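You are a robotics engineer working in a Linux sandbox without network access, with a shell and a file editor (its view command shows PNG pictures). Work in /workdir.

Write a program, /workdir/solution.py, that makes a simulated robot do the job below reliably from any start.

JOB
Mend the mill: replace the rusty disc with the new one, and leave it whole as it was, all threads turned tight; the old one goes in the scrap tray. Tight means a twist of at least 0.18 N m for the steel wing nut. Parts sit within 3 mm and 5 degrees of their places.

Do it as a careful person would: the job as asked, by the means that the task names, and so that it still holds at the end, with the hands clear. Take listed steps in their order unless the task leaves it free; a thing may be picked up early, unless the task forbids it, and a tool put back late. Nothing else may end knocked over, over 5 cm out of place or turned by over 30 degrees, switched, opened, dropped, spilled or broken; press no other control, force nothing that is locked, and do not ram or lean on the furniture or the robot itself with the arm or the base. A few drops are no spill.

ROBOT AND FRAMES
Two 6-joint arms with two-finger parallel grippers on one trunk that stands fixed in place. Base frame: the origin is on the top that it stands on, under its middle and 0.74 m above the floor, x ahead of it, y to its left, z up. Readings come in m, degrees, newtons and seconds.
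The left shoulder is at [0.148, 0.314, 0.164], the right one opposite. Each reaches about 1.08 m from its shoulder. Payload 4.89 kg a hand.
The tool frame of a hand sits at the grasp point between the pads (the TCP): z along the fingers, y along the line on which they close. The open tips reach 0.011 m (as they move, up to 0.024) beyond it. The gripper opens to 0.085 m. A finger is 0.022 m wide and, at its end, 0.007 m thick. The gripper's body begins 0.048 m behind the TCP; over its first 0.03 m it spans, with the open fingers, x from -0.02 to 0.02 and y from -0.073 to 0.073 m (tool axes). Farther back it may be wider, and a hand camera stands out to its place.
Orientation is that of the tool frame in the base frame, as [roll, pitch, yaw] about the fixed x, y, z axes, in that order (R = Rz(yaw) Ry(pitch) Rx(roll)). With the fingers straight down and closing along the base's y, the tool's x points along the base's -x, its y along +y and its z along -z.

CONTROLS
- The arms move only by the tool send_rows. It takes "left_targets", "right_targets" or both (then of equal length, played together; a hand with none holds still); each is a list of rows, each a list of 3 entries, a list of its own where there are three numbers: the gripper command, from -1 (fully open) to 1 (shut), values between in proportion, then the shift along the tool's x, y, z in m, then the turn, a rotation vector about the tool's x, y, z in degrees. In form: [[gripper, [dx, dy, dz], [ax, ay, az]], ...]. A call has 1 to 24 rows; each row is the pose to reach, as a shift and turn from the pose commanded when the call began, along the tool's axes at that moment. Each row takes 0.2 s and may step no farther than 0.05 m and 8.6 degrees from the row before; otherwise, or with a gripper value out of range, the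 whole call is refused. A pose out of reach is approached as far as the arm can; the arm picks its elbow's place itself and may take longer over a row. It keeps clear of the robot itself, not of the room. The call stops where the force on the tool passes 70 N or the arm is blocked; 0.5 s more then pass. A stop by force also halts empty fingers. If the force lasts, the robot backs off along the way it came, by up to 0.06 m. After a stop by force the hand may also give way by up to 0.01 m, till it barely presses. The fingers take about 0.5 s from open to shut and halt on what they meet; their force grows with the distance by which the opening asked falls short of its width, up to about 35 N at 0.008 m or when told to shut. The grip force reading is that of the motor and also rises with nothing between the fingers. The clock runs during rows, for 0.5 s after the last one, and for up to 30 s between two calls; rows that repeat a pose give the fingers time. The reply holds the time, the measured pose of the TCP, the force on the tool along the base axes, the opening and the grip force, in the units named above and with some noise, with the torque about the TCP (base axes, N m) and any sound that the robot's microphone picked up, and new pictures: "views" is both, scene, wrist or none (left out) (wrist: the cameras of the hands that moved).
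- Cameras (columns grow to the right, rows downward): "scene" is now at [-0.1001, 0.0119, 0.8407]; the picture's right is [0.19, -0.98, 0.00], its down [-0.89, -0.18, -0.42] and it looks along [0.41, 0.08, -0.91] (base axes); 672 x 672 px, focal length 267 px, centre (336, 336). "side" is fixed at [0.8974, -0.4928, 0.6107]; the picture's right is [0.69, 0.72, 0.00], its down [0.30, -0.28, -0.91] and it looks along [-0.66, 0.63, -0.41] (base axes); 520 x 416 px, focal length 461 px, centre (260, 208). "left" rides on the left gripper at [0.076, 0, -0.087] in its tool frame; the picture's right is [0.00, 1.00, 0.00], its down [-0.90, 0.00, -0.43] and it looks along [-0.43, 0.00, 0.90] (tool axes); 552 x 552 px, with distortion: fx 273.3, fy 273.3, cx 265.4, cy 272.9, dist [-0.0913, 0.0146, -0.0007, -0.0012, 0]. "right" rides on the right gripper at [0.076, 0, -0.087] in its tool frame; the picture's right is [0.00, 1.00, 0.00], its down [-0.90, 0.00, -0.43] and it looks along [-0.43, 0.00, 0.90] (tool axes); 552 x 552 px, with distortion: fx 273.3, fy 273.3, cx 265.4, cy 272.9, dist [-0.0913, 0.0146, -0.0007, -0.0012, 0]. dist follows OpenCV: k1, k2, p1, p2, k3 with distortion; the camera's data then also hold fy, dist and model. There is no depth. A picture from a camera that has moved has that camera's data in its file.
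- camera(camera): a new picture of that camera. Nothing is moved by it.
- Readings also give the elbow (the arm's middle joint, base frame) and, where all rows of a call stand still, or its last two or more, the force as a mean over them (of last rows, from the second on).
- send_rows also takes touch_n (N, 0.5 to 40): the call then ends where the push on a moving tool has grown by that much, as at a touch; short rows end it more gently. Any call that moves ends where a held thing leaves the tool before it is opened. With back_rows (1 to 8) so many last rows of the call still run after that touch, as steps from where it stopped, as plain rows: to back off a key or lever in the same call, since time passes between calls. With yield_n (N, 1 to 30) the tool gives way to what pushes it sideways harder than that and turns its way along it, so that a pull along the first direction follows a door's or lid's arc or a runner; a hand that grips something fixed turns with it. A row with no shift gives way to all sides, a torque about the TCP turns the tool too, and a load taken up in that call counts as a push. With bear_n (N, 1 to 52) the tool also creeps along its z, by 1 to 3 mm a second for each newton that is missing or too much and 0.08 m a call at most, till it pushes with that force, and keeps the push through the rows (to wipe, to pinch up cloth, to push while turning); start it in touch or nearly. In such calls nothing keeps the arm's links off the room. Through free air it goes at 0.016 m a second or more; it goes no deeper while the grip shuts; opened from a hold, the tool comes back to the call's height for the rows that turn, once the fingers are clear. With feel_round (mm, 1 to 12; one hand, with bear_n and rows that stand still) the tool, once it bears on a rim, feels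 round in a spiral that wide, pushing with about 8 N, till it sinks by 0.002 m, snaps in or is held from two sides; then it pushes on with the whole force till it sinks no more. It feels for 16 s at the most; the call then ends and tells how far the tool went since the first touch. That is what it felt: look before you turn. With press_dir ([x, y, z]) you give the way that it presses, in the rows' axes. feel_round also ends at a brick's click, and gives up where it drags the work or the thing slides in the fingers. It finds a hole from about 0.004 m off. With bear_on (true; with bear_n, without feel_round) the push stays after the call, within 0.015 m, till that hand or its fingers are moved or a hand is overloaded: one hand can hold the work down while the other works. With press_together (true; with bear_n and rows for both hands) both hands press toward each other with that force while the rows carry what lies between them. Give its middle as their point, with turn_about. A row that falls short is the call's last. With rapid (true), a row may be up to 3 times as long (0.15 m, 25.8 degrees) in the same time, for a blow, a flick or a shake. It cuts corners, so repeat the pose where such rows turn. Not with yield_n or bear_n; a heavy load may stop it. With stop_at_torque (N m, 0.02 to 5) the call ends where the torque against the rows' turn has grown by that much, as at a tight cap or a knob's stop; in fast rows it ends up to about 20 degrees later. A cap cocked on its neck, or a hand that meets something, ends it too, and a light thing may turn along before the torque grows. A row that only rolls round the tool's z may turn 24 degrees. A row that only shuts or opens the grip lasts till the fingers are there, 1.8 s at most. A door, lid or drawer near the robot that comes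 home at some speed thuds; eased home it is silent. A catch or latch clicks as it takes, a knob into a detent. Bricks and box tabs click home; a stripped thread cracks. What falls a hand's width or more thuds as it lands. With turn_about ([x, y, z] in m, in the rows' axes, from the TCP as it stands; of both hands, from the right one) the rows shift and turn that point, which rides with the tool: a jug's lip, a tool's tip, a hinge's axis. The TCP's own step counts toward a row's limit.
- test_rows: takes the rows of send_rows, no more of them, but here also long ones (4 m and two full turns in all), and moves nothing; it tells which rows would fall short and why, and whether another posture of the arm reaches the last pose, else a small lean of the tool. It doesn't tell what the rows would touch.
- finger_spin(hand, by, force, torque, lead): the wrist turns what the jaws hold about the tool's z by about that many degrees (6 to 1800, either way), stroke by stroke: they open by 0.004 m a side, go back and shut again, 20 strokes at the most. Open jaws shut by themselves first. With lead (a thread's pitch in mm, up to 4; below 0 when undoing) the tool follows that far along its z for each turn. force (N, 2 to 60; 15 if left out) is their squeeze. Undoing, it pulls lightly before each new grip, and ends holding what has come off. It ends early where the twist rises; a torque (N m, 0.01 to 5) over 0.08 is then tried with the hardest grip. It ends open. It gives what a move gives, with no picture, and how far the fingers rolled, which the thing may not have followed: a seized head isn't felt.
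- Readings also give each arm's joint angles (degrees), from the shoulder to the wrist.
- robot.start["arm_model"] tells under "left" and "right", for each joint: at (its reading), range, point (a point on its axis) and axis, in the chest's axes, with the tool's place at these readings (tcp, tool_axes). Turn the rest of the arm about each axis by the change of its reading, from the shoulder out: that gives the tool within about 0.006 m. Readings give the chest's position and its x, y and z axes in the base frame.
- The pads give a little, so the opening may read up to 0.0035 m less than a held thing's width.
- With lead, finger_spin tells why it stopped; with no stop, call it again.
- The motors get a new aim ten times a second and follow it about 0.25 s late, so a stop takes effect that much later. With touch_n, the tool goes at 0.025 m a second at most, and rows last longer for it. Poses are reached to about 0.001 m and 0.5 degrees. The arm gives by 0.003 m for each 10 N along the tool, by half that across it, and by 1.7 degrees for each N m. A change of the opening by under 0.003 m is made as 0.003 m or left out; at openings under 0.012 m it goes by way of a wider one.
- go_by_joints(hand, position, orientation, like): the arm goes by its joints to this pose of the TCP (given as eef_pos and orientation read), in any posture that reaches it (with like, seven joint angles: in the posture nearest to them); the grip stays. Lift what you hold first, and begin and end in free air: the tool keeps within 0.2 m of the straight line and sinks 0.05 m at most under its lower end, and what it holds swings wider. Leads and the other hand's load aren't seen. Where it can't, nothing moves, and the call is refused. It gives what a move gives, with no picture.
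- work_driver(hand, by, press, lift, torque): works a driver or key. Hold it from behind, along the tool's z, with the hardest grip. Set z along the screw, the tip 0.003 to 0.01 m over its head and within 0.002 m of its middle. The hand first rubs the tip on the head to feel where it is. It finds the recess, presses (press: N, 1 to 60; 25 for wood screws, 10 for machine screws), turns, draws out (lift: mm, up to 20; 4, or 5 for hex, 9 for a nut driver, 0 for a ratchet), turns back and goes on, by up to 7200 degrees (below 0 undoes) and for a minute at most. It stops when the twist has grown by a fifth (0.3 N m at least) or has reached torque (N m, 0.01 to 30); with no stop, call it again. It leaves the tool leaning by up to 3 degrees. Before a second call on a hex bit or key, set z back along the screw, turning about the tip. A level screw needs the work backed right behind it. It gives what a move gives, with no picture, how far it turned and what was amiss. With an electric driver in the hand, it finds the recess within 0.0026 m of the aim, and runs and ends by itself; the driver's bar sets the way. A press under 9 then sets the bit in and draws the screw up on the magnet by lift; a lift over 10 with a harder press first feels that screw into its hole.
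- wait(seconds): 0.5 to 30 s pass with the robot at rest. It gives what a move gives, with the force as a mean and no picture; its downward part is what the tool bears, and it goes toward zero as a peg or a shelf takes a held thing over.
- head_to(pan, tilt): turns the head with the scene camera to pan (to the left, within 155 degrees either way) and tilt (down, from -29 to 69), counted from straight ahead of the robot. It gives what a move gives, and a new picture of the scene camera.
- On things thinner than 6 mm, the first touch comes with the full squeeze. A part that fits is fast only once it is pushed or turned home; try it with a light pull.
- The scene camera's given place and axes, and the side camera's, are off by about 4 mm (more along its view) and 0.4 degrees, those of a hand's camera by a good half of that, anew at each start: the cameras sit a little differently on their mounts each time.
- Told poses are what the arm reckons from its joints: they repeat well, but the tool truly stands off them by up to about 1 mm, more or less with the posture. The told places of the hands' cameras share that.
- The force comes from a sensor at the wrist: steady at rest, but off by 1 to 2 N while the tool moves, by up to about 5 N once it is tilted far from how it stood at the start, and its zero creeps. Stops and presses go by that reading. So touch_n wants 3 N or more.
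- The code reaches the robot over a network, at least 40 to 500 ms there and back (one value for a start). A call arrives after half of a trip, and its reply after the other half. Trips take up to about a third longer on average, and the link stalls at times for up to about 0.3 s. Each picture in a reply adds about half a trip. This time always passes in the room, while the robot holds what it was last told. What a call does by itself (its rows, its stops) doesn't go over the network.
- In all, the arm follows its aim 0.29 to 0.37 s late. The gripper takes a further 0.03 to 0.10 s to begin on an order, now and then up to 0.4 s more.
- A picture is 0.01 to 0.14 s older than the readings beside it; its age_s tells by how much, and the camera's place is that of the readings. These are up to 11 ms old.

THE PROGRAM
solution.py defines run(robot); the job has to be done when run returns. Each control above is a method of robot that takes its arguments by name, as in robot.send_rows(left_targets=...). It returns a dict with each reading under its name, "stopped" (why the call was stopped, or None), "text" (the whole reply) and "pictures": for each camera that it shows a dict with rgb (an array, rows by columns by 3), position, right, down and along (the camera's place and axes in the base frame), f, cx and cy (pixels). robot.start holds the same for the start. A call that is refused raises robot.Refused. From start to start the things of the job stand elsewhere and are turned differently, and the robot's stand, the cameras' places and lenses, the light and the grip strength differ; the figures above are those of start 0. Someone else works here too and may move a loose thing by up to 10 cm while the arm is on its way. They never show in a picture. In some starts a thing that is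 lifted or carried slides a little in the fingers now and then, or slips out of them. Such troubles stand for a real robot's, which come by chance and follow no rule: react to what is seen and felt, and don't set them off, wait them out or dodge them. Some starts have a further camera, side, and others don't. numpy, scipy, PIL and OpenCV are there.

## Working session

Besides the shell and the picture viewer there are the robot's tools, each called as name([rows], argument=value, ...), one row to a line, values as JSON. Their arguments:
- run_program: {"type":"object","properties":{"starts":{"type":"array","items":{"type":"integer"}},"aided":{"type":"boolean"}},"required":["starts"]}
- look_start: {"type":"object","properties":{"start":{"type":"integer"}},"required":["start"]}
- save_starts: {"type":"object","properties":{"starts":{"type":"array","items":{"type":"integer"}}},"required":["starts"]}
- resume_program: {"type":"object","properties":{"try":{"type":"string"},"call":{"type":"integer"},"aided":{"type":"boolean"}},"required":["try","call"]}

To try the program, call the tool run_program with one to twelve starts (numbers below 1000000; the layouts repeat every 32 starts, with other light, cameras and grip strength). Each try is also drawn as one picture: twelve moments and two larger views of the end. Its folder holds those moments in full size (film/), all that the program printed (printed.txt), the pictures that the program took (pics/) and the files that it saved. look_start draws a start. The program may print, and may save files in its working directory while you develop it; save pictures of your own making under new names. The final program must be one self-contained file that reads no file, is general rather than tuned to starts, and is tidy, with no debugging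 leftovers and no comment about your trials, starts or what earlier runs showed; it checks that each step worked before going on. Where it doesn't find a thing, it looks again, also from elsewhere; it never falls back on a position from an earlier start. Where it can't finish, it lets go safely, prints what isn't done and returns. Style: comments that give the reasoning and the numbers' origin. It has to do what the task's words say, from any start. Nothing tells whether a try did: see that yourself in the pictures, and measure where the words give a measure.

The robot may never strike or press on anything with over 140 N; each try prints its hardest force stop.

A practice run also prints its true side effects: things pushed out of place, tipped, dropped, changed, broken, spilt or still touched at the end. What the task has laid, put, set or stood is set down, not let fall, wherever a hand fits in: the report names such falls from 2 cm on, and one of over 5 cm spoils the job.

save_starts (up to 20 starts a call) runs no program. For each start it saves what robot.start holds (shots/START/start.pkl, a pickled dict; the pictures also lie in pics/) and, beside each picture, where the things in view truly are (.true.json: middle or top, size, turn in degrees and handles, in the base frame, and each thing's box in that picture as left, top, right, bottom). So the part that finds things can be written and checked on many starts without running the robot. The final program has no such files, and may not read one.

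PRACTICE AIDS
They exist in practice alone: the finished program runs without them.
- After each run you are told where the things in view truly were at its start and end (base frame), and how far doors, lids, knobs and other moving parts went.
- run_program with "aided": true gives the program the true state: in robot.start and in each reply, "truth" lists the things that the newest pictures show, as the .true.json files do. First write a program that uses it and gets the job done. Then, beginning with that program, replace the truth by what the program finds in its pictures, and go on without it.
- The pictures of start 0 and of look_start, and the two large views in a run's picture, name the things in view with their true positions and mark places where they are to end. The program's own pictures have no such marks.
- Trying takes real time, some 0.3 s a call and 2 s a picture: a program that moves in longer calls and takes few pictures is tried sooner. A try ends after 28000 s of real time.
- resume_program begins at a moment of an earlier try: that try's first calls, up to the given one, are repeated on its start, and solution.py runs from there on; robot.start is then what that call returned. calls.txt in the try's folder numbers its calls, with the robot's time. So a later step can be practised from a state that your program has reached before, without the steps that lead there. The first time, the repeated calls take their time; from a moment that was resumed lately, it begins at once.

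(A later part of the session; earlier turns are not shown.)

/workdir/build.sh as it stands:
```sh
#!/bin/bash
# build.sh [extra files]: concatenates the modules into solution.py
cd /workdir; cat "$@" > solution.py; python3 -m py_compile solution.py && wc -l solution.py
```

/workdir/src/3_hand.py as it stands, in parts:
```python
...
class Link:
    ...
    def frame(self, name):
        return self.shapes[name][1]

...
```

```bash
cd /workdir && sed -n 1,300p src/7_job.py
```

```text
# ---------------------------------------------------------------- handling parts

LIFT = 0.01                   # a part is raised this far before it is drawn away
PAD_CORNERS = [(x, 0, tip_reach(0.035)) for x in (-0.011, 0.011)]


def backed(tool, by=0.04):
    return tool @ shift(z=-by)


def raised(tool, by):
    return shift(z=by) @ tool


def pinch_way(tool):
    return [backed(tool), tool, backed(raised(tool, LIFT), 0.02)]


class Handler:
    """Takes parts, sets them down, and gets them back when they have slipped or been moved."""

    def __init__(self, robot):
        self.link = Link(robot)
        self.eyes = Eyes(self.link)
        self.holds = {}                                # part -> its side hold, in which it goes on and off the mill
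        self.held = None                               # name, kind and hold of what was pinched last

    @property
    def hand(self):
        return self.eyes.hand

    def reach(self, tool, opening, name, by=0.04):
        """Bring the open fingers round something, along their length."""
        hand = self.hand
        hand.travel(backed(tool, by), opening)
        if hand.line(tool, 0.01, touch_n=8):
            hand.line(backed(tool, by))
            raise Trouble(f"the fingers met something on their way to the {name}")

    def clasp(self, name, gauge):
        """Shut the fingers on something that thick (None: any), and let the arm follow it sideways."""
        hand, opening = self.hand, self.hand.opening
        hand.grip(0)
        if hand.width < 2.5 * MM or (gauge and abs(hand.width - gauge) > 0.002 + gauge / 10):
            self.let_go(opening)
            raise Trouble(f"the fingers missed the {name}")
        hand.line(hand.aim @ shift(y=(inverse(hand.aim) @ hand.pose)[1, 3]))

    def let_go(self, opening):
        self.held = self.hand.load = None
        self.hand.grip(opening)
        self.hand.line(backed(self.hand.aim))

    def take(self, name, kind, frame, hold, opening, gauge, sink=0):
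        self.reach(frame @ hold, opening, name)
        if sink:
            self.hand.move(-sink * Z)
        self.clasp(name, gauge)
        self.held, self.hand.load = (name, kind, hold), kind.load(hold)

    def pick_up(self, name, *how):
        self.take(name, *how)
        self.link.forget(name)
        self.hand.move(LIFT * Z, 0.005)

    def place(self, name):
        return (self.link.frame(name) if name in self.link.shapes else self.hand.pose)[:3, 3]

    def spots(self, name, insets, berth):
        """Frames on the bare bench, x towards its front edge, each with the room round it.

        The one where the part is now has had its chance.
        """
        frames = np.array([self.eyes.bench @ shift(-inset, along, 0) for inset in insets for along in np.arange(-0.5, 0.51, 0.02)])
        gaps = self.link.elbow_room(frames[:, :3, 3], [name])
        return [(frame, gap) for frame, gap in zip(frames, gaps)
                if gap > berth and not self.eyes.in_tray(frame[:3, 3]) and norm(frame[:3, 3] - self.place(name)) > 0.018]

    def edge_goals(self, name, kind):
        """Pairs of frame and cost where a part can stand to be taken in its side hold.

        In that hold the camera is below the bench's top, so it has to hang beyond the edge, which
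        allows 90 mm at most. Spots are filled from the robot's middle outwards.
        """
        frames = [spot @ turn(Z, yaw) for spot, _ in self.spots(name, (0.09, 0.075, 0.06), kind.radius + 0.025)
                  for yaw in (0, -15, 15, -30, 30)]
        gaps = self.hand.gaps([self.side_way(name, frame) for frame in frames], kind.opening, [name])
        goals = [(frame, 0.03 * abs(frame[1, 3]) + 0.1 * (inverse(self.eyes.bench) @ frame)[0, 3] - min(gap, 0.012))
                 for frame, gap in zip(frames, gaps) if gap > 0.003]
        return sorted(goals, key=lambda goal: goal[1])[:60]

    def open_goals(self, name, kind, attitude=np.eye(4)):
        """The same for spots with room all round, where a part is turned any way about the upright."""
        spots = [(spot, 0.03 * norm(spot[:3, 3] - self.place(name)) + 0.02 * abs(spot[1, 3]) - 0.2 * min(gap, 0.12))
                 for spot, gap in self.spots(name, (0.08, 0.14, 0.2, 0.26, 0.32), kind.radius + 0.03)[::2]]
        return [(spot @ turn(Z, yaw) @ attitude, cost)
                for spot, cost in sorted(spots, key=lambda spot: spot[1])[:30] for yaw in range(0, 360, 30)]

    def handy(self, name, goals, pinch):
        """Those of some goals where the part could be taken by several of some pinches."""
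        holds = [hold for hold, _ in sorted(pinch.holds, key=lambda entry: entry[1])[:12]]
        gaps = self.hand.gaps([pinch_way(goal @ hold) for goal, _ in goals for hold in holds], pinch.opening, [name])
        counts = (gaps.reshape(len(goals), len(holds)) > 0).sum(1)
        return [(goal, cost - 0.001 * count) for (goal, cost), count in zip(goals, counts) if count > 1]

    def side_way(self, name, frame):
        tool = frame @ self.holds[name]
        return [backed(tool), tool, raised(tool, 0.03)]

    def landing(self, name, kind, hold, opening, goals, tips=(0, 10, 20, 30)):
        """The best of some goals for a part held so: its frame, the tool's pose and the opening.

        Where the hand can't get low enough, the part is set on its edge and settles by itself. A
        pad's corner may be the first to touch, if by no more than 3 mm.
        """
        tools = {tip: kind.tipped(hold, tip) @ hold for tip in tips}
        drops = {tip: max(-carry(tool, PAD_CORNERS)[:, 2].min(), 0) for tip, tool in tools.items()}

        def way(frame, tip, _):
            tool = raised(frame @ tools[tip], drops[tip] + 0.002)
            return [raised(tool, 0.033), tool, backed(tool)]
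        frame, tip, _ = self.hand.best([(frame, tip, cost) for frame, cost in goals for tip in tips if drops[tip] < 0.003],
                                       way, lambda frame, tip, cost: cost + 0.0006 * tip + 3 * drops[tip],
                                       f"set down the {name}", width=opening, without=[name], low=True)
        return frame, raised(frame @ tools[tip], drops[tip]), opening

    def first_landing(self, name, kind, hold, opening, goals):
        """A landing at one of some goals, or else on the open bench."""
        with suppress(NoRoom):
            return self.landing(name, kind, hold, opening, goals)
        return self.landing(name, kind, hold, opening, self.open_goals(name, kind))

    def set_down(self, frame, tool, opening):
        """Carry what is held to a landing and lower it until it is felt to stand."""
        hand, (name, kind, _) = self.hand, self.held
        hand.travel(raised(tool, 0.035))
        felt = hand.line(raised(tool, 0.006), 3 * MM, touch_n=5) or hand.line(raised(tool, -0.02), 0.8 * MM, touch_n=3.5)
        if not felt or hand.pose[2, 3] > tool[2, 3] + 0.02:
            hand.line(raised(tool, 0.035))
            raise Trouble(f"the {name} wasn't felt to stand")
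        kind.record(self.link, name, frame)
        self.let_go(opening)

    def transfer(self, name, kind, goals):
        """Move a part from where it rests to one of some goals.

        If no pinch serves for that, the part is brought a step nearer: stood up on the open bench,
        or shifted there as it lies.
        """
        hand, frame = self.hand, self.link.frame(name)
        exact, rough = pinches(kind, frame)

        def plans():
            yield exact, [(goal @ spin, cost) for goal, cost in goals for spin in kind.turns]
            yield exact, self.open_goals(name, kind)
            shifted = self.open_goals(name, kind, pose(carry(frame, kind.shape.middle) * (-1, -1, 0)) @ kind.grounded(frame))
            yield rough, self.handy(name, shifted, exact), [0]
            yield rough, shifted, [0]
        for pinch, *where in plans():
            for hold, _ in hand.choices(pinch.holds, lambda hold, _: pinch_way(frame @ hold), lambda _, cost: cost,
                                        pinch.opening, [name], low=True):
                try:
                    landing = self.landing(name, kind, hold, pinch.opening, *where)
                except NoRoom:
                    continue
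                self.pick_up(name, kind, frame, hold, pinch.opening, pinch.gauge, pinch.sink)
                hand.line(backed(hand.aim, 0.02))
                return self.set_down(*landing)
        raise NoRoom(f"the {name} lies out of the fingers' reach")

    def ready(self, name, kind):
        """See to it that a part stands where its side hold can take it; gives its frame for that."""
        for _ in range(6):
            frame = self.eyes.find(name, kind)
            for frame, in self.hand.choices([(frame @ spin,) for spin in kind.turns if upright(frame)],
                                            lambda frame: self.side_way(name, frame), lambda frame: 0,
                                            kind.opening, [name], least=0.002):
                return frame
            self.transfer(name, kind, self.edge_goals(name, kind))
        raise Trouble(f"the {name} can't be stood ready")

    def free_hand(self):
        """After trouble, set down what is still held, or note where it slipped."""
        if self.held is None:
            return
        name, kind, hold = self.held
        if self.hand.load is not None:
            self.link.forget(name)
            opening = max(kind.opening, self.hand.width + 0.012)
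            return self.set_down(*self.first_landing(name, kind, hold, opening, self.edge_goals(name, kind)))
        self.held = None
        if name not in self.link.shapes:
            kind.record(self.link, name, pose((self.hand.pose @ inverse(hold))[:3, 3] * (1, 1, 0)))


# ---------------------------------------------------------------- the job
# The camera post stands right before the mill, so no hand can face a nut squarely. A hand
# from above turns it like a pawl instead: one open finger pushes the upper wing over, the other
# pushes it down and round, half a turn for each loop. The points (mm from the stud: the second
# finger's inner face across, the tips up) come from a plane contact model and leave 3 mm of
# play all round; the third number is how far from upright the wing has been pushed by then.
PAWL_WIDTH, WING_HEIGHT = 0.034, 0.0215                # the pads' middle is so far out that they clear the hub
STROKES = ([(-10.5, -14, -25), (-15, 0, -25), (-18, 5, -25), (-21, 9, -25), (-25, 10, -20),
            (-33, 12, 15), (-42, 10, 48), (-48, 7, 68), (-50, 8, 70)],
           [(-46, 11, 70), (-28, 13.5, 70), (-10, 14.5, 70), (-7, 11, 70), (-11, 2, 92),
            (-10.5, -10, 140), (-9, -17, 155)])
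FIRST_FREE = (3, 2)           # the point of each stroke that can be reached straight from above
# Open fingers give too much for the last degrees, so shut ones do those: from the side or from
# above, as the wings stand. Their pushing edge goes round the stud at 12.5 mm. Each entry gives the
# wing's angle that suits best, where that edge is from the fingers' middle, and its points.
POKES = ((10, -6.5, [(17.5, 5, -45), (10, 10.5, -25), (0, 12.5, 9), (-6.3, 10.8, 39), (-10.8, 6.3, 69), (-11.7, 4.3, 79)]),
         (85, 6.5, [(-7.5, 19, 30), (-10, 6, 75), (-11.5, 0, 96), (-10.8, -6.3, 129), (-8, -10, 150)]))
TIGHT = 0.30                  # N m: well over the 0.18 asked, as the reading is good to 0.05
NUTS = {"first nut": 1, "second nut": -1}              # and the side of the shaft that each is on


def finely(rows, angles):
    """The TCP's places along some rows, 0.3 mm apart, and an angle for each."""
    places = np.array(rows)[:, :3, 3]
    lengths = np.r_[0, np.cumsum(norm(np.diff(places, axis=0)))]
    marks = np.arange(0, lengths[-1], 0.3 * MM)
    return np.column_stack([np.interp(marks, lengths, values) for values in places.T]), np.interp(marks, lengths, angles)


class Job(Handler):
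    def __init__(self, robot):
        super().__init__(robot)
        self.seats = {}                                # part -> its frame on the mill in the side hold
        self.slide = 0.0                               # how far the yoke is out
        self.last_sleeve = 0

    def on_mill(self, side, out, lean=0):
        return self.eyes.mill @ shift(0, side * STUD, out) @ turn(Z, lean)

    @property
    def outward(self):
        return self.eyes.mill[:3, 2]

    def lean_of(self, name):
        return twist(inverse(self.eyes.mill) @ self.seats[name])[2]

    # ---- getting ready

    def prepare(self):
        """Find everything, and make sure before a nut is touched that all parts can be handled."""
        self.eyes.survey()
        for name, side in NUTS.items():
            NUT.record(self.link, name, self.on_mill(side, 0))
        self.eyes.find("tray", TRAY)
        self.eyes.find("new disc", DISC)
        for name, side in NUTS.items():
            self.choose_hold(name, NUT, side, THREAD, product((75, 79, 83), range(-45, 46, 5), (0.017, 0.012, 0.007)), [name])
        self.link.things["open yoke"] = yoke_solids(self.eyes.mill, YOKE_OUT)
        try:
            self.choose_hold("new disc", DISC, 0, DISC_HOME, product(range(66, 79, 2), range(-24, 25, 4), (0.013, 0.009)),
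                             ["rusty disc", "yoke", *NUTS])
        finally:
            self.link.forget("open yoke")
        self.holds["rusty disc"], self.seats["rusty disc"] = self.holds["new disc"], self.seats["new disc"]

    def way_off(self, kind, tool):
        """From a part's seat to where it is off its stud or shaft, and from there into the open."""
        off = pose(self.outward * (DISC_OUT if kind is DISC else NUT_OFF - THREAD)) @ tool
        return off, raised(off, 0.06) if kind is DISC else backed(off)

    def choose_hold(self, name, kind, side, out, options, without):
        """Of some tilts, leans and depths, choose the side hold for a part: deep and steep if can be."""
        def way(tilt, lean, depth):
            tool = self.on_mill(side, out, lean) @ side_hold(tilt, kind.pad_height, depth)
            off, clear = self.way_off(kind, tool)
            return [backed(tool), tool, off, (off + clear) / 2, clear]
        tilt, lean, depth = self.hand.best(list(options), way, lambda tilt, lean, depth: 1e-4 * abs(lean) + 3e-4 * tilt - 0.4 * depth,
                                           f"handle the {name}", width=[kind.opening] * 2 + [kind.gauge] * 3, without=without)
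        self.holds[name], self.seats[name] = side_hold(tilt, kind.pad_height, depth), self.on_mill(side, out, lean)

    # ---- off the mill and on again

    def take_off(self, name, kind, landing, out=0):
        """Draw a part off its stud or shaft, where it sits so far out from its seat, and set it down."""
        hand, hold = self.hand, self.holds[name]
        self.take(name, kind, pose(out * self.outward) @ self.seats[name], hold, kind.opening, kind.gauge)
        # The fingers have centred on it, which tells its seat better than the pictures did.
        self.seats[name] = pose(-out * self.outward) @ hand.aim @ inverse(hold)
        start, (off, clear) = hand.aim, self.way_off(kind, self.seats[name] @ hold)
        if hand.line(off, 3 * MM, touch_n=14) or hand.line(clear, 5 * MM, touch_n=10):
            if norm(hand.aim[:3, 3] - start[:3, 3]) < norm(off[:3, 3] - start[:3, 3]) - 2 * MM:
                self.let_go(kind.opening)
            raise Trouble(f"the {name} doesn't come free")
        self.link.forget(name)
        self.set_down(*landing)

    def put_on(self, name, kind, sag=0):
        """Fetch a part and push it onto its stud or shaft, as far as its seat."""
        hand, hold = self.hand, self.holds[name]
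        self.pick_up(name, kind, self.ready(name, kind), hold, kind.opening, kind.gauge)
        hand.move((0.03 - LIFT) * Z)
        home = raised(self.seats[name] @ hold, sag)
        off, clear = self.way_off(kind, home)

        def short():
```

```bash
cd /workdir && sed -n 300,560p src/7_job.py; cat x_log.py x_drop.py lg.sh
```

```text
        def short():
            return (hand.pose[:3, 3] - home[:3, 3]) @ self.outward > 0.0035
        hand.travel(clear)
        if not hand.line(off, 5 * MM, touch_n=6):
            kind.record(self.link, name, self.seats[name])
            hand.line(pose(-0.004 * self.outward) @ home, 1.5 * MM, touch_n=6)
            if short():
                hand.send([hand.aim] * 3, bear_n=8, feel_round=4, press_dir=(-self.outward @ hand.aim[:3, :3]).tolist())
            if not short():
                return self.let_go(kind.opening)
            hand.move(self.outward * ((off[:3, 3] - hand.aim[:3, 3]) @ self.outward), 3 * MM)
        hand.line(clear)
        raise Trouble(f"the {name} doesn't go on")

    # ---- the nuts

    def pawl(self, side, way, lean, out, points):
        """Tool poses for points of the strokes; way is 1 to undo, and the nut is so far out."""
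        tool = side_hold(90, WING_HEIGHT, tip_reach(0) - tip_reach(PAWL_WIDTH))
        return [self.on_mill(side, place, lean) @ shift(up * MM, -way * (across * MM + PAWL_WIDTH / 2), 0) @ tool
                for (across, up, _), place in zip(points, np.broadcast_to(out, len(points)))]

    def enter_pawl(self, name, way, out, wings):
        """Lower the fingers beside wings that stand at that angle.

        Gives the lean about the stud that keeps the loop best clear, and the stroke that is next.
        """
        side = NUTS[name]

        def poses(lean):
            loop = [p for place in (0, THREAD) for p in self.pawl(side, way, lean, place, STROKES[0] + STROKES[1])]
            return loop + [backed(loop[-1], 0.06)]
        lean, = self.hand.best([(lean,) for lean in range(-30, 31, 5)], poses, lambda lean: 1e-4 * abs(lean),
                               f"turn the {name}", width=PAWL_WIDTH, without=[name])
        stroke = int((way * (wings - lean) + 30) % 180 > 100)
        self.reach(self.pawl(side, way, lean, out, STROKES[stroke])[FIRST_FREE[stroke]], PAWL_WIDTH, name, 0.03)
        return lean, stroke

    def unscrew(self, name, out, wings):
        """Turn a nut off its thread and leave its wings standing as the side hold needs them."""
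        hand, side = self.hand, NUTS[name]
        lean, stroke = self.enter_pawl(name, 1, out, wings)
        points = STROKES[stroke][FIRST_FREE[stroke]:] + STROKES[1 - stroke]
        if hand.send(self.pawl(side, 1, lean, out, points), touch_n=35):
            hand.line(backed(hand.aim))
            raise Trouble(f"the {name} doesn't turn")
        loop = STROKES[stroke] + STROKES[1 - stroke]
        places = np.arange(min(out, THREAD - 0.001) + 0.0005, THREAD + 0.0001, 0.0005)
        rows = [p for place in places for p in self.pawl(side, 1, lean, place, loop)]
        # The last loop leaves the wings just short of the pinch, which so turns the nut on, not back.
        angles = [angle + 180 * (stroke and index >= len(STROKES[1])) for index, (_, _, angle) in enumerate(loop)]
        end = angles[0] + (self.lean_of(name) - lean - 10 - angles[0]) % 180
        points = [point for point, angle in zip(loop, angles) if angle <= end]
        points.append([np.interp(end, angles, values) for values in zip(*loop)])
        hand.send(rows + self.pawl(side, 1, lean, THREAD, points))
        hand.line(backed(hand.aim))

    def remove_nut(self, name):
        """Take a nut off, if it is on its stud, and stand it on the bench."""
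        seen = self.eyes.on_axis(name, NUT, self.on_mill(NUTS[name], 0), 0.013)
        if seen is not None:
            landing = self.first_landing(name, NUT, self.holds[name], NUT.opening, self.edge_goals(name, NUT))
            self.unscrew(name, max(seen[0] - 0.002, 0), seen[1])       # spare turns do no harm
            self.take_off(name, NUT, landing, max(seen[0] - THREAD, 0))

    def undo_nut(self, name):
        self.remove_nut(name)
        self.ready(name, NUT)

    def run_down(self, name, wings, done):
        """Turn a nut on, with so many strokes done, until it is felt to seat.

        Gives the wings' angle and the strokes done by then. 24 run it down its thread. Each also
        draws it inwards, in case it hangs short of the thread's beginning.
        """
        hand, side = self.hand, NUTS[name]
        lean, stroke = self.enter_pawl(name, -1, max(THREAD * (1 - done / 24), 0), wings)
        points = np.array(STROKES[stroke][FIRST_FREE[stroke]:])
        for count in range(done, 44):
            outs = THREAD * (1 - count / 24) - 0.0025 * (points[:, 2] - points[0, 2]) / 90
            rows = self.pawl(side, -1, lean, np.maximum(outs, 0), points)
            if hand.send(rows, touch_n=10):
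                way, angles = finely(rows, points[:, 2])
                wings = lean - angles[np.argmin(norm(way - hand.pose[:3, 3]))] + 5     # the finger has given a little
                hand.line(backed(pose(hand.pose[:3, 3], hand.aim[:3, :3])))
                return wings, count + 1
            stroke = 1 - stroke
            points = np.array(STROKES[stroke])
        hand.line(backed(hand.aim))
        raise Trouble(f"the {name} doesn't catch its thread")

    def press_wing(self, nut, edge, way, rest):
        """Creep on along a way until the nut is tight; False if the way ends first.

        The twist is the force at the wrist times its lever, which is taken to end at the fingers'
        pushing edge (given in the tool frame), the least that it can be. The arm gives by some
        millimetres meanwhile, so it is steered back onto the way.
        """
        hand, torque = self.hand, 0.0
        for _ in range(40):
            at = int(np.argmin(norm(way - hand.pose[:3, 3])))
            if at >= len(way) - 4:
                return False
            step = (unit(way[at + 4] - way[at]) * np.interp(torque, (0, TIGHT), (2.5 * MM, 0.8 * MM))
                    + 0.8 * (way[at] - hand.pose[:3, 3]))
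            force = (hand.force(pose(step) @ hand.aim) - rest) @ nut[:3, :3]
            torque = np.cross(carry(inverse(nut) @ hand.pose, edge), force)[2]
            if torque > TIGHT or norm(force) > 50:
                break
        return torque > TIGHT

    def poke(self, name, wings):
        """Push on a wing that stands at about that angle. Gives its new angle, or None once the nut is tight."""
        hand, side = self.hand, NUTS[name]

        def poses(lean, _, edge, points):
            return [self.on_mill(side, 0, lean) @ shift(up * MM, (across - edge) * MM, 0) @ side_hold(90, WING_HEIGHT, 0)
                    for across, up, _ in points]

        def amiss(lean, best, *_):
            return abs((lean - wings - best + 90) % 180 - 90)
        hand.grip(0)
        lean, _, edge, points = how = hand.best(
            [(lean, *poke) for lean in range(-40, 41, 5) for poke in POKES if amiss(lean, *poke) < 45],
            lambda *how: [backed(poses(*how)[0], 0.03), *poses(*how)[:4], poses(*how)[-1]],
            lambda *how: 5e-6 * amiss(*how) ** 2 + 1e-4 * abs(how[0]), f"tighten the {name}", width=0, without=[name, "studs"])
        rows = poses(*how)
        self.reach(rows[0], 0, name, 0.03)
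        rest, (way, angles) = hand.force(hand.aim), finely(rows, [angle for _, _, angle in points])
        tight = (hand.send(rows[1:], touch_n=5)
                 and self.press_wing(self.on_mill(side, 0), (0, -edge * MM, tip_reach(0)), way, rest))
        at = int(np.argmin(norm(way - hand.pose[:3, 3])))
        hand.line(pose(way[max(at - 6, 0)], hand.aim[:3, :3]))
        hand.line(backed(hand.aim))
        return None if tight else lean - angles[at]

    def tighten(self, name):
        wings, strokes = self.lean_of(name), 0
        for _ in range(4):
            wings, strokes = self.run_down(name, wings, strokes)
            wings = self.poke(name, wings)
            if wings is None and strokes > 18:
                return NUT.record(self.link, name, self.on_mill(NUTS[name], 0))
            if wings is None:
                break
        raise Trouble(f"the {name} jams on its way down")

    def fit_nut(self, name):
        self.remove_nut(name)                          # a try that failed may have left it half on
        # It was pinched while it hung askew on the stud's tip, too low by its play.
        self.put_on(name, NUT, sag=0.0015)
        self.tighten(name)
        seen = self.eyes.on_axis(name, NUT, self.on_mill(NUTS[name], 0), 0.013)
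        if seen is not None and seen[0] > 0.0025:
            raise Trouble(f"the {name} is tight, but not down on the yoke")

    # ---- the yoke and the discs

    def slide_yoke(self, goal):
        """Slide the yoke along its studs by a sleeve, between the bar and the disc."""
        hand = self.hand

        def tool(side, tilt, lean, slide):
            return self.on_mill(side, slide, lean) @ side_hold(tilt, -0.024, 0.011)

        def poses(*grasp):
            return [backed(tool(*grasp, self.slide)), tool(*grasp, self.slide), tool(*grasp, goal), backed(tool(*grasp, goal))]
        # Pushed off its middle it may wedge like a drawer; then the other sleeve is tried.
        grasp = hand.best(list(product((-1, 1), (75, 85), (-15, 0, 15))), poses,
                          lambda side, tilt, lean: 2e-4 * abs(lean) - 1e-4 * tilt + 0.01 * (side == self.last_sleeve),
                          "slide the yoke", width=0.03, without=["yoke", "studs"])
        self.reach(tool(*grasp, self.slide), 0.03, "yoke")
        self.clasp("yoke", 0.0155)
        start = hand.pose[:3, 3]
        stopped = hand.move(self.outward * ((goal or -0.008) - self.slide), 3 * MM, touch_n=16)
        self.slide += (hand.pose[:3, 3] - start) @ self.outward
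        there = abs(self.slide - goal) < 0.0025 if goal else stopped and self.slide < 0.003
        self.slide, self.last_sleeve = (goal, 0) if there else (max(self.slide, 0), grasp[0])
        self.link.record("yoke", YOKE, self.on_mill(0, self.slide), yoke_solids(self.eyes.mill, self.slide))
        self.let_go(0.03)
        if not there:
            raise Trouble("the yoke sticks on its studs")

    def remove_disc(self, name, goals):
        """Draw a disc, if it is on the shaft, and set it down at one of some goals if can be."""
        seen = self.eyes.on_axis(name, DISC, self.on_mill(0, DISC_HOME), 0.03)
        if seen is not None:
            landing = self.first_landing(name, DISC, self.holds[name], DISC.opening, goals())
            self.take_off(name, DISC, landing, seen[0] if seen[0] > 0.0025 else 0)
            self.seats["new disc"] = self.seats[name]

    def scrap_disc(self):
        def tray():
            return [(self.eyes.find("tray", TRAY) @ shift(z=TRAY_FLOOR), 0)]
        self.remove_disc("rusty disc", lambda: [(goal @ spin, cost) for goal, cost in tray() for spin in DISC.turns])
        for _ in range(4):
            goals = tray()
            if self.eyes.in_tray(carry(self.eyes.find("rusty disc", DISC), DISC.shape.middle)):
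                return
            self.transfer("rusty disc", DISC, goals)
        raise Trouble("the rusty disc doesn't get into the tray")

    def fit_disc(self):
        self.remove_disc("new disc", lambda: self.edge_goals("new disc", DISC))
        self.put_on("new disc", DISC)

    # ---- all of it

    def steps(self):
        return [("find the mill, the new disc and the tray", self.prepare),
                ("stand the new disc ready", lambda: self.ready("new disc", DISC)),
                *((f"take off the {name}", partial(self.undo_nut, name)) for name in NUTS),
                ("draw the yoke back", partial(self.slide_yoke, YOKE_OUT)),
                ("lay the rusty disc in the tray", self.scrap_disc),
                ("put the new disc on the shaft", self.fit_disc),
                ("push the yoke home", partial(self.slide_yoke, 0)),
                *((f"screw the {name} on tight", partial(self.fit_nut, name)) for name in NUTS)]

    def persist(self, step):
        """Tells whether a step got done within a few tries. Each begins by looking how things stand.

        A slip is no fault of the way that was chosen, so it counts for little.
        """
        failures = 0
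        while failures < 6:
            self.link.doubt = 0.003 * int(failures)
            try:
                self.free_hand()
                step()
                return True
            except Trouble as trouble:
                print(f"Trouble: {trouble}.")
                failures += 0.25 if isinstance(trouble, Slip) else 1
        return False

    def stand_clear(self):
        """Leave the hand empty and above everything."""
        hand = self.hand
        if hand is None:
            return
        with suppress(Trouble):
            self.free_hand()
        with suppress(Trouble):
            if hand.load is not None:                  # no landing was found: lower it onto what is below
                hand.move(-hand.pose[2, 3] * Z, 0.004, touch_n=5)
                self.let_go(hand.width + 0.012)
            self.eyes.look(carry(self.eyes.mill, (0, 0, 0)), 0.35)


def run(robot):
    job = Job(robot)
    steps = job.steps()
    while steps and job.persist(steps[0][1]):
        del steps[0]
    job.stand_clear()
    print("Not done: " + "; ".join(what for what, _ in steps) + "." if steps else "The mill is mended.")
# development logging (never part of the final file)
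import traceback,time,pickle,sys
np.set_printoptions(precision=1,suppress=True,linewidth=200)
LOGF=open('log.txt','w')
def log(*a): print(*a,file=LOGF,flush=True)
def tlist(d):
    t=d.get('truth') or []
    return t.get('things',[]) if isinstance(t,dict) else t
def tshow(d,keys=('nut','disc','yoke')):
    return ' '.join('%s%s/%s'%(x['name'].split()[-1][0] if 'disc' not in x['name'] else x['name'][0].upper(),[round(v*1e3) for v in x['centre']],x.get('tilt')) for x in tlist(d) if any(k in x['name'] for k in keys)).replace(', ',',')
_call=Link.call
NCALL=[0]
def call(s,control,**k):
    d=_call(s,control,**k);NCALL[0]+=1
    why=d.get('stopped') or ''
    if 'out of reach' in d.get('text',''): why+=str([l for l in d['text'].split('\n') if 'out of reach' in l])
    snd=[l for l in d.get('text','').split('\n') if 'sound' in l.lower() or 'hear' in l.lower()]
    h='left' if 'left_targets' in k else 'right'
    if 'feel_round' in k: log('    FEEL',[l for l in d['text'].split('\n') if 'feel' in l or 'felt' in l or 'touch' in l])
    if (why or snd) and control=='send_rows':
        log('    #%d'%NCALL[0],d['time_s'],why.replace('the force on the tool ','').split(';')[0][:170].replace('changed by as much as was asked','touch').replace(' (%s hand)'%h,''),snd or '',np.array(d[h+'_eef_pos'])*1e3,d[h+'_wrist_force'],d[h+'_width'])
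    return d
Link.call=call
def allows(s,p):
    NCALL[0]+=1;p=thinned(p,24)
    try: text=s.link.robot.test_rows(**s.rows(p))["text"]
    except s.link.robot.Refused as e: text='fall short REFUSED '+str(e)
    r="fall short" not in text
    if not r: log('    refused #%d'%NCALL[0],p[-1][:3,3]*1e3,sys._getframe(1).f_code.co_name,text[:120].replace('\n',' '))
    return r
Hand.allows=allows
def short(x):
    if isinstance(x,np.ndarray) and x.shape==(4,4): return '<%s up%.2f y%.0f>'%((x[:3,3]*1e3).round(1),x[2,2],np.degrees(np.arctan2(x[1,0],x[0,0])))
    if isinstance(x,(tuple,list)): return '('+','.join(map(short,x[:4]))+')'
    if isinstance(x,(float,np.floating)): return '%.3g'%x
    return str(x) if isinstance(x,(str,int,np.integer,bool,np.bool_,type(None))) else '.'
def wrap(cls,name,truth=True):
    f=getattr(cls,name)
    def g(s,*a,**k):
        t=time.process_time();r=f(s,*a,**k);d=s.link.latest;h=getattr(s,'hand',None)
        log('  ',name,[x for x in a if isinstance(x,(str,int))],'->',short(r),'#%d'%NCALL[0],d['time_s'],'cpu%.0f'%(time.process_time()-t),*(['w %.1f'%(h.width*1e3),tshow(d)] if truth else []));return r
    setattr(cls,name,g)
for n in('clasp','let_go'): wrap(Handler,n)
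for n in('run_down','poke','tighten'): wrap(Job,n,False)
for n in('spot','spot_mill','measure_mill'): wrap(Eyes,n,False)
wrap(Handler,'landing',False)
def truth_error(s,kind,f):
    c=carry(f,kind.shape.middle);T=[np.array(t.get('centre') or t['top']) for t in tlist(s.link.latest) if {id(NUT):'nut',id(DISC):'disc',id(TRAY):'nix'}[id(kind)] in t['name']]
    return min(((c-t)*1e3 for t in T),key=lambda v:norm(v[:2]),default=None)
_find=Eyes.find
def find(s,name,kind):
    n=len(SHOTS);f=_find(s,name,kind);log('   find',name,short(f),'err',truth_error(s,kind,f),'views',len(SHOTS)-n,'proof %.2f'%proof([LAST[0]],kind.shape,f,[name]),'#%d'%NCALL[0],s.link.latest['time_s']);return f
Eyes.find=find
_on=Eyes.on_axis
def on_axis(s,name,kind,home,far):
    n=len(SHOTS);r=_on(s,name,kind,home,far)
    if len(SHOTS)>n: log('   on_axis',name,short(r),'views',len(SHOTS)-n,'match %.2f'%match([LAST[0]],kind.shape,home@shift(z=r[0])@turn(Z,r[1]),[name])[0] if r else '','#%d'%NCALL[0],tshow(s.link.latest))
    return r
Eyes.on_axis=on_axis
SHOTS=[];LAST=[None];SHOTF=open('shots.pk','wb')
_shoot=Eyes.shoot
def shoot(s,hand):
    v=LAST[0]=_shoot(s,hand);d=s.link.latest;f=sys._getframe(1)
    while f.f_code.co_name in('look','look_round'): f=f.f_back
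    SHOTS.append(0);pic=dict(d['pictures'][hand.name]);pic['rgb']=cv2.imencode('.png',pic['rgb'])[1]
    pickle.dump(dict(tag=f.f_code.co_name+' '+str(f.f_locals.get('name','')),call=NCALL[0],hand=hand.name,pic=pic,truth=tlist(d),tool=hand.pose,width=hand.width,mount=hand.mount_error,mill=s.mill,bench=s.bench,frames={k:x[1] for k,x in s.link.shapes.items()},joints={h.name:h.joints for h in s.link.hands.values()}),SHOTF);SHOTF.flush()
    return v
Eyes.shoot=shoot
_best=Hand.best
def best(s,options,way,cost,purpose,**w):
    o=_best(s,options,way,cost,purpose,**w)
    if purpose!='look' and 'park' not in purpose: log('   best',purpose,short(o),'gap %.0f'%(s.gaps([way(*o)],w['width'],w.get('without',()))[0]*1e3))
    return o
Hand.best=best
_persist=Job.persist
def persist(s,step):
    def logged():
        try: step()
        except Exception as e:
            log('FAIL',repr(e),'#%d'%NCALL[0],s.link.latest['time_s'],' < '.join(f.name for f in traceback.extract_tb(e.__traceback__)[::-1]),tshow(s.link.latest));raise
    r=_persist(s,logged);log('DONE' if r else 'GAVE UP',getattr(step,'func',step).__name__,'#%d'%NCALL[0],s.link.latest['time_s'],'cpu %.0f'%time.process_time(),tshow(s.link.latest));return r
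Job.persist=persist

_force=Hand.force
def force(s,goal):
    r=_force(s,goal);f=sys._getframe(1)
    if f.f_code.co_name=='press_wing':
        l=f.f_locals;F=(r-l['rest'])@l['nut'][:3,:3];e=carry(inverse(l['nut'])@s.pose,l['edge']);PW.append('%.0f@%.0f/%.0fN'%(100*np.cross(e,F)[2],np.degrees(np.arctan2(-e[1],e[0])),norm(F)))
    return r
Hand.force=force;PW=[]
_pw=Job.press_wing
def press_wing(s,*a):
    PW.clear();r=_pw(s,*a);log('    press',r,' '.join(PW));return r
Job.press_wing=press_wing
_pick=Handler.pick_up
def pick_up(s,name,kind,frame,hold,*a):
    log('   pick',name,short(frame),'tilt %.0f'%np.degrees(np.arccos(-(frame@hold)[2,2])),'to axis %.0f'%np.degrees(np.arccos(-hold[2,2])),short(a));return _pick(s,name,kind,frame,hold,*a)
Handler.pick_up=pick_up

# development only: lets parts fall on purpose, to practise getting them back
DROP=dict(load=None,left=-1,n=0,rng=None)
_snd=Hand.send
def send(s,poses,**o):
    D=DROP
    if s.load is None: return _snd(s,poses,**o)
    if D['rng'] is None: D['rng']=np.random.default_rng(int(abs(s.link.robot.start['right_eef_pos'][0]*1e4+s.link.robot.start['left_eef_pos'][1]*1e5)))
    if D['load'] is not s.load: D['load']=s.load;D['left']=int(D['rng'].integers(0,42)) if D['rng'].random()<DROP_P and D['n']<DROP_MAX else 10**6
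    if o or len(poses)<=D['left']:
        if not o: D['left']-=len(poses)
        return _snd(s,poses,**o)
    k=D['left'];D['n']+=1
    if k: _snd(s,poses[:k])
    s.load=None;s.opening=min(s.width+.025,.085);log('    DROPPED at',s.pose[:3,3]*1e3);_snd(s,poses[k:k+3]);s.grip(0)
    raise Slip('dropped on purpose')
Hand.send=send
DROP_P,DROP_MAX=.45,5
#!/bin/bash
# lg.sh run from to : compact log
sed -n "$2,$3p" runs/$1/log.txt | grep -v "spot \[\|landing\|press_wing" | sed 's/ y\[[-0-9,]*\]\/[0-9]*//; s/ R\[[-0-9,]*\]\/[0-9]*//; s/ N\[108,[-0-9,]*\]\/90//; s/stopped in row/r/; s/ < logged//; s/  */ /g; s/cpu0 //; s/ -> None//' | cut -c1-${4:-200}
```

```bash
cd /workdir && python3 - <<'E'
import re
s=open('x_log.py').read()
s=s.replace("np.arccos(-(frame@hold)[2,2])","np.arccos(np.clip(-(frame@hold)[2,2],-1,1))").replace("np.arccos(-hold[2,2])","np.arccos(np.clip(-hold[2,2],-1,1))")
open('x_log.py','w').write(s)
E
grep -n arccos rc.py; cat m.py; time python3 m.py 0 2 1 19 2>&1 | tail -20
```

```text
9:def pu(s,name,kind,frame,hold,*a): P.append('%d/%s'%(np.degrees(np.arccos(-(frame@hold)[2,2]))+.5,'g' if a[1] else '-'));return _pu(s,name,kind,frame,hold,*a)
# kinematic rehearsal of the whole job with perfect eyes
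from h import *
import mock
def alltruth(n):
    T={}
    for k in (n+32*k for k in range(6)): T={**mock.truths(k),**T}
    if n%32==0: T['leaflet']={'centre':[-.204,-.198,0],'yaw':90}
    T.setdefault('leaflet',{'centre':[.4,.25,0],'yaw':90});T.setdefault('nix scrap',{'top':[.08,.22,0],'yaw':90})
    return T
LOG=[];WORLD={};LOOK=[True]
def survey(e):
    link=e.link;T=WORLD['T'];yk=T['mill yoke'];f=1 if abs(yk['yaw'])<90 else -1
    mill=mill_pose(.1+f*.024,yk['centre'][1],0 if f>0 else 180);e.set_mill(mill,aimed(carry(mill,(-SHAFT_HEIGHT,0,MILL_INSET)),Z,mill[:3,2]))
    e.hand=link.hands['right' if f<0 else 'left'];link.things['room']=bench_solids(e.bench,np.sign(e.hand.arm.shoulder@e.bench[:3,1]))
    link.over_bench=box(e.bench,(-BENCH_DEPTH,-BENCH_HALF,-1),(0,BENCH_HALF,2))
    l=T['leaflet'];link.things['clutter']=[box(pose((*l['centre'][:2],0))@turn(Z,l['yaw']),(-.24,-.12,0),(.24,.12,.28))]
    e.park(e.hand.other);t=T['nix scrap'];TRAY.record(link,'tray',pose((*t['top'][:2],0))@turn(Z,t['yaw']));DISC.record(link,'new disc',pose((*T['new disc']['centre'][:2],0)))
def find(e,name,kind):
    f=e.link.frame(name)
    if LOOK[0]: e.look(carry(f,kind.shape.middle),.18+kind.radius,without=[name])
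    return f
def on_axis(e,name,kind,home,far):
    if name not in e.link.shapes or not mounted(e.link.frame(name)): return None
    v=[]
    for k in range(2*LOOK[0]): v.append(e.look(carry(home,kind.shape.middle),.16+kind.radius,v,[name]))
    return 0,0
Eyes.survey,Eyes.find,Eyes.on_axis=survey,find,on_axis
Eyes.shoot=lambda e,h:types.SimpleNamespace(told=h.pose@CAMERA)
Handler.clasp=lambda s,n,g:s.hand.grip(g or .036)
_send=Hand.send
def send(s,poses,**o):
    fr=sys._getframe(2).f_code.co_name;up=sys._getframe(1).f_code.co_name
    if o.get('touch_n')==3.5: _send(s,poses[:8]);return True
    if o.get('touch_n')==16 and abs(WORLD['job'].slide)>.01: _send(s,straight(s.aim,pose(WORLD['job'].outward*.008)@poses[-1],.01));return True
    if up=='poke' and o: _send(s,poses[:2]);return True
    if up=='run_down':
        WORLD['n']=WORLD.get('n',0)+1;_send(s,poses);return WORLD['n']%(24+int(sys.argv[-1])%2)==0
    return _send(s,poses)
Hand.send=send;Job.press_wing=lambda *a:True;Hand.force=lambda s,g:0*Z
_best=Hand.best
def best(s,options,way,cost,purpose,**w):
    o=_best(s,options,way,cost,purpose,**w)
    if purpose!='look' and 'park' not in purpose:
        LOG.append(purpose.split()[0]+':'+','.join(str(int(x if abs(x)>=1 else x*1e3)) if np.isscalar(x) else '(%.2f %.2f)'%tuple(x[:2,3]) for x in o[:2+('set' not in purpose)])+'|%.0f'%(s.gaps([way(*o)],w['width'],w.get('without',()))[0]*1e3))
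    return o
Hand.best=best
def new(n):
    WORLD.clear();WORLD['T']=alltruth(n);m=mock.Mock(n,globals());job=WORLD['job']=Job(m);LOG.clear();return job,m
if __name__=='__main__':
  for n in map(int,sys.argv[1:]):
    job,m=new(n);t=time.time()
    for what,step in job.steps():
        try: step()
        except Trouble as e: LOG.append(f'\n   FAIL {what}: {e}');break
    else: job.stand_clear()
    print(n,WORLD['T']['mill yoke']['centre'][1],'t',int(m.t),'cpu',int(time.time()-t),' '.join(LOG),flush=True)
0 0.1 t 577 cpu 15 handle:75,0,17|15 handle:75,0,17|15 handle:66,0,13|6 set:(0.20 0.04),0|18 set:(0.22 0.14),0|12 turn:0|7 set:(0.20 -0.26),0|11 turn:-15|7 slide:-1,75,0|6 set:(0.14 -0.12),10|13 slide:-1,75,0|6 turn:15|7 tighten:25,85,6|10 turn:0|7 tighten:10,85,6|10
2 -0.1 t 594 cpu 21 handle:79,-20,7|10 handle:75,0,17|15 handle:66,0,13|6 set:(-0.00 -0.12),0|18 set:(-0.00 -0.22),0|14 turn:-5|7 set:(-0.00 -0.30),0|12 turn:-15|7 slide:-1,75,0|6 set:(0.17 0.08),10|12 slide:-1,75,0|6 turn:5|2 tighten:15,85,6|10 turn:0|7 tighten:10,85,6|10
1 0.0 t 604 cpu 24 handle:75,30,17|15 handle:75,-15,17|15 handle:74,-20,13|3 set:(-0.00 -0.14),0|19 set:(-0.00 -0.24),0|12 turn:0|7 set:(-0.02 -0.30),0|12 turn:-15|7 slide:-1,75,0|6 set:(0.09 0.23),20|11 slide:-1,75,0|6 turn:15|7 tighten:25,85,6|10 turn:0|7 tighten:10,85,6|10
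19 0.05 t 607 cpu 30 handle:75,20,17|15 handle:79,-40,7|2 handle:74,24,9|3 set:(-0.00 -0.15),0|21 set:(-0.00 -0.25),0|11 turn:0|7 set:(-0.02 -0.31),0|14 turn:-10|5 slide:-1,85,-15|7 set:(0.07 0.15),20|13 slide:-1,85,-15|7 turn:15|7 tighten:25,85,6|10 turn:-20|4 tighten:0,85,6|10
real	1m31.950s
user	1m31.690s
sys	0m0.442s
```

```bash
cd /workdir && cp -r src old/src_035 && ./build.sh src/*.py x_log.py x_drop.py
```

```text
2026 solution.py
```

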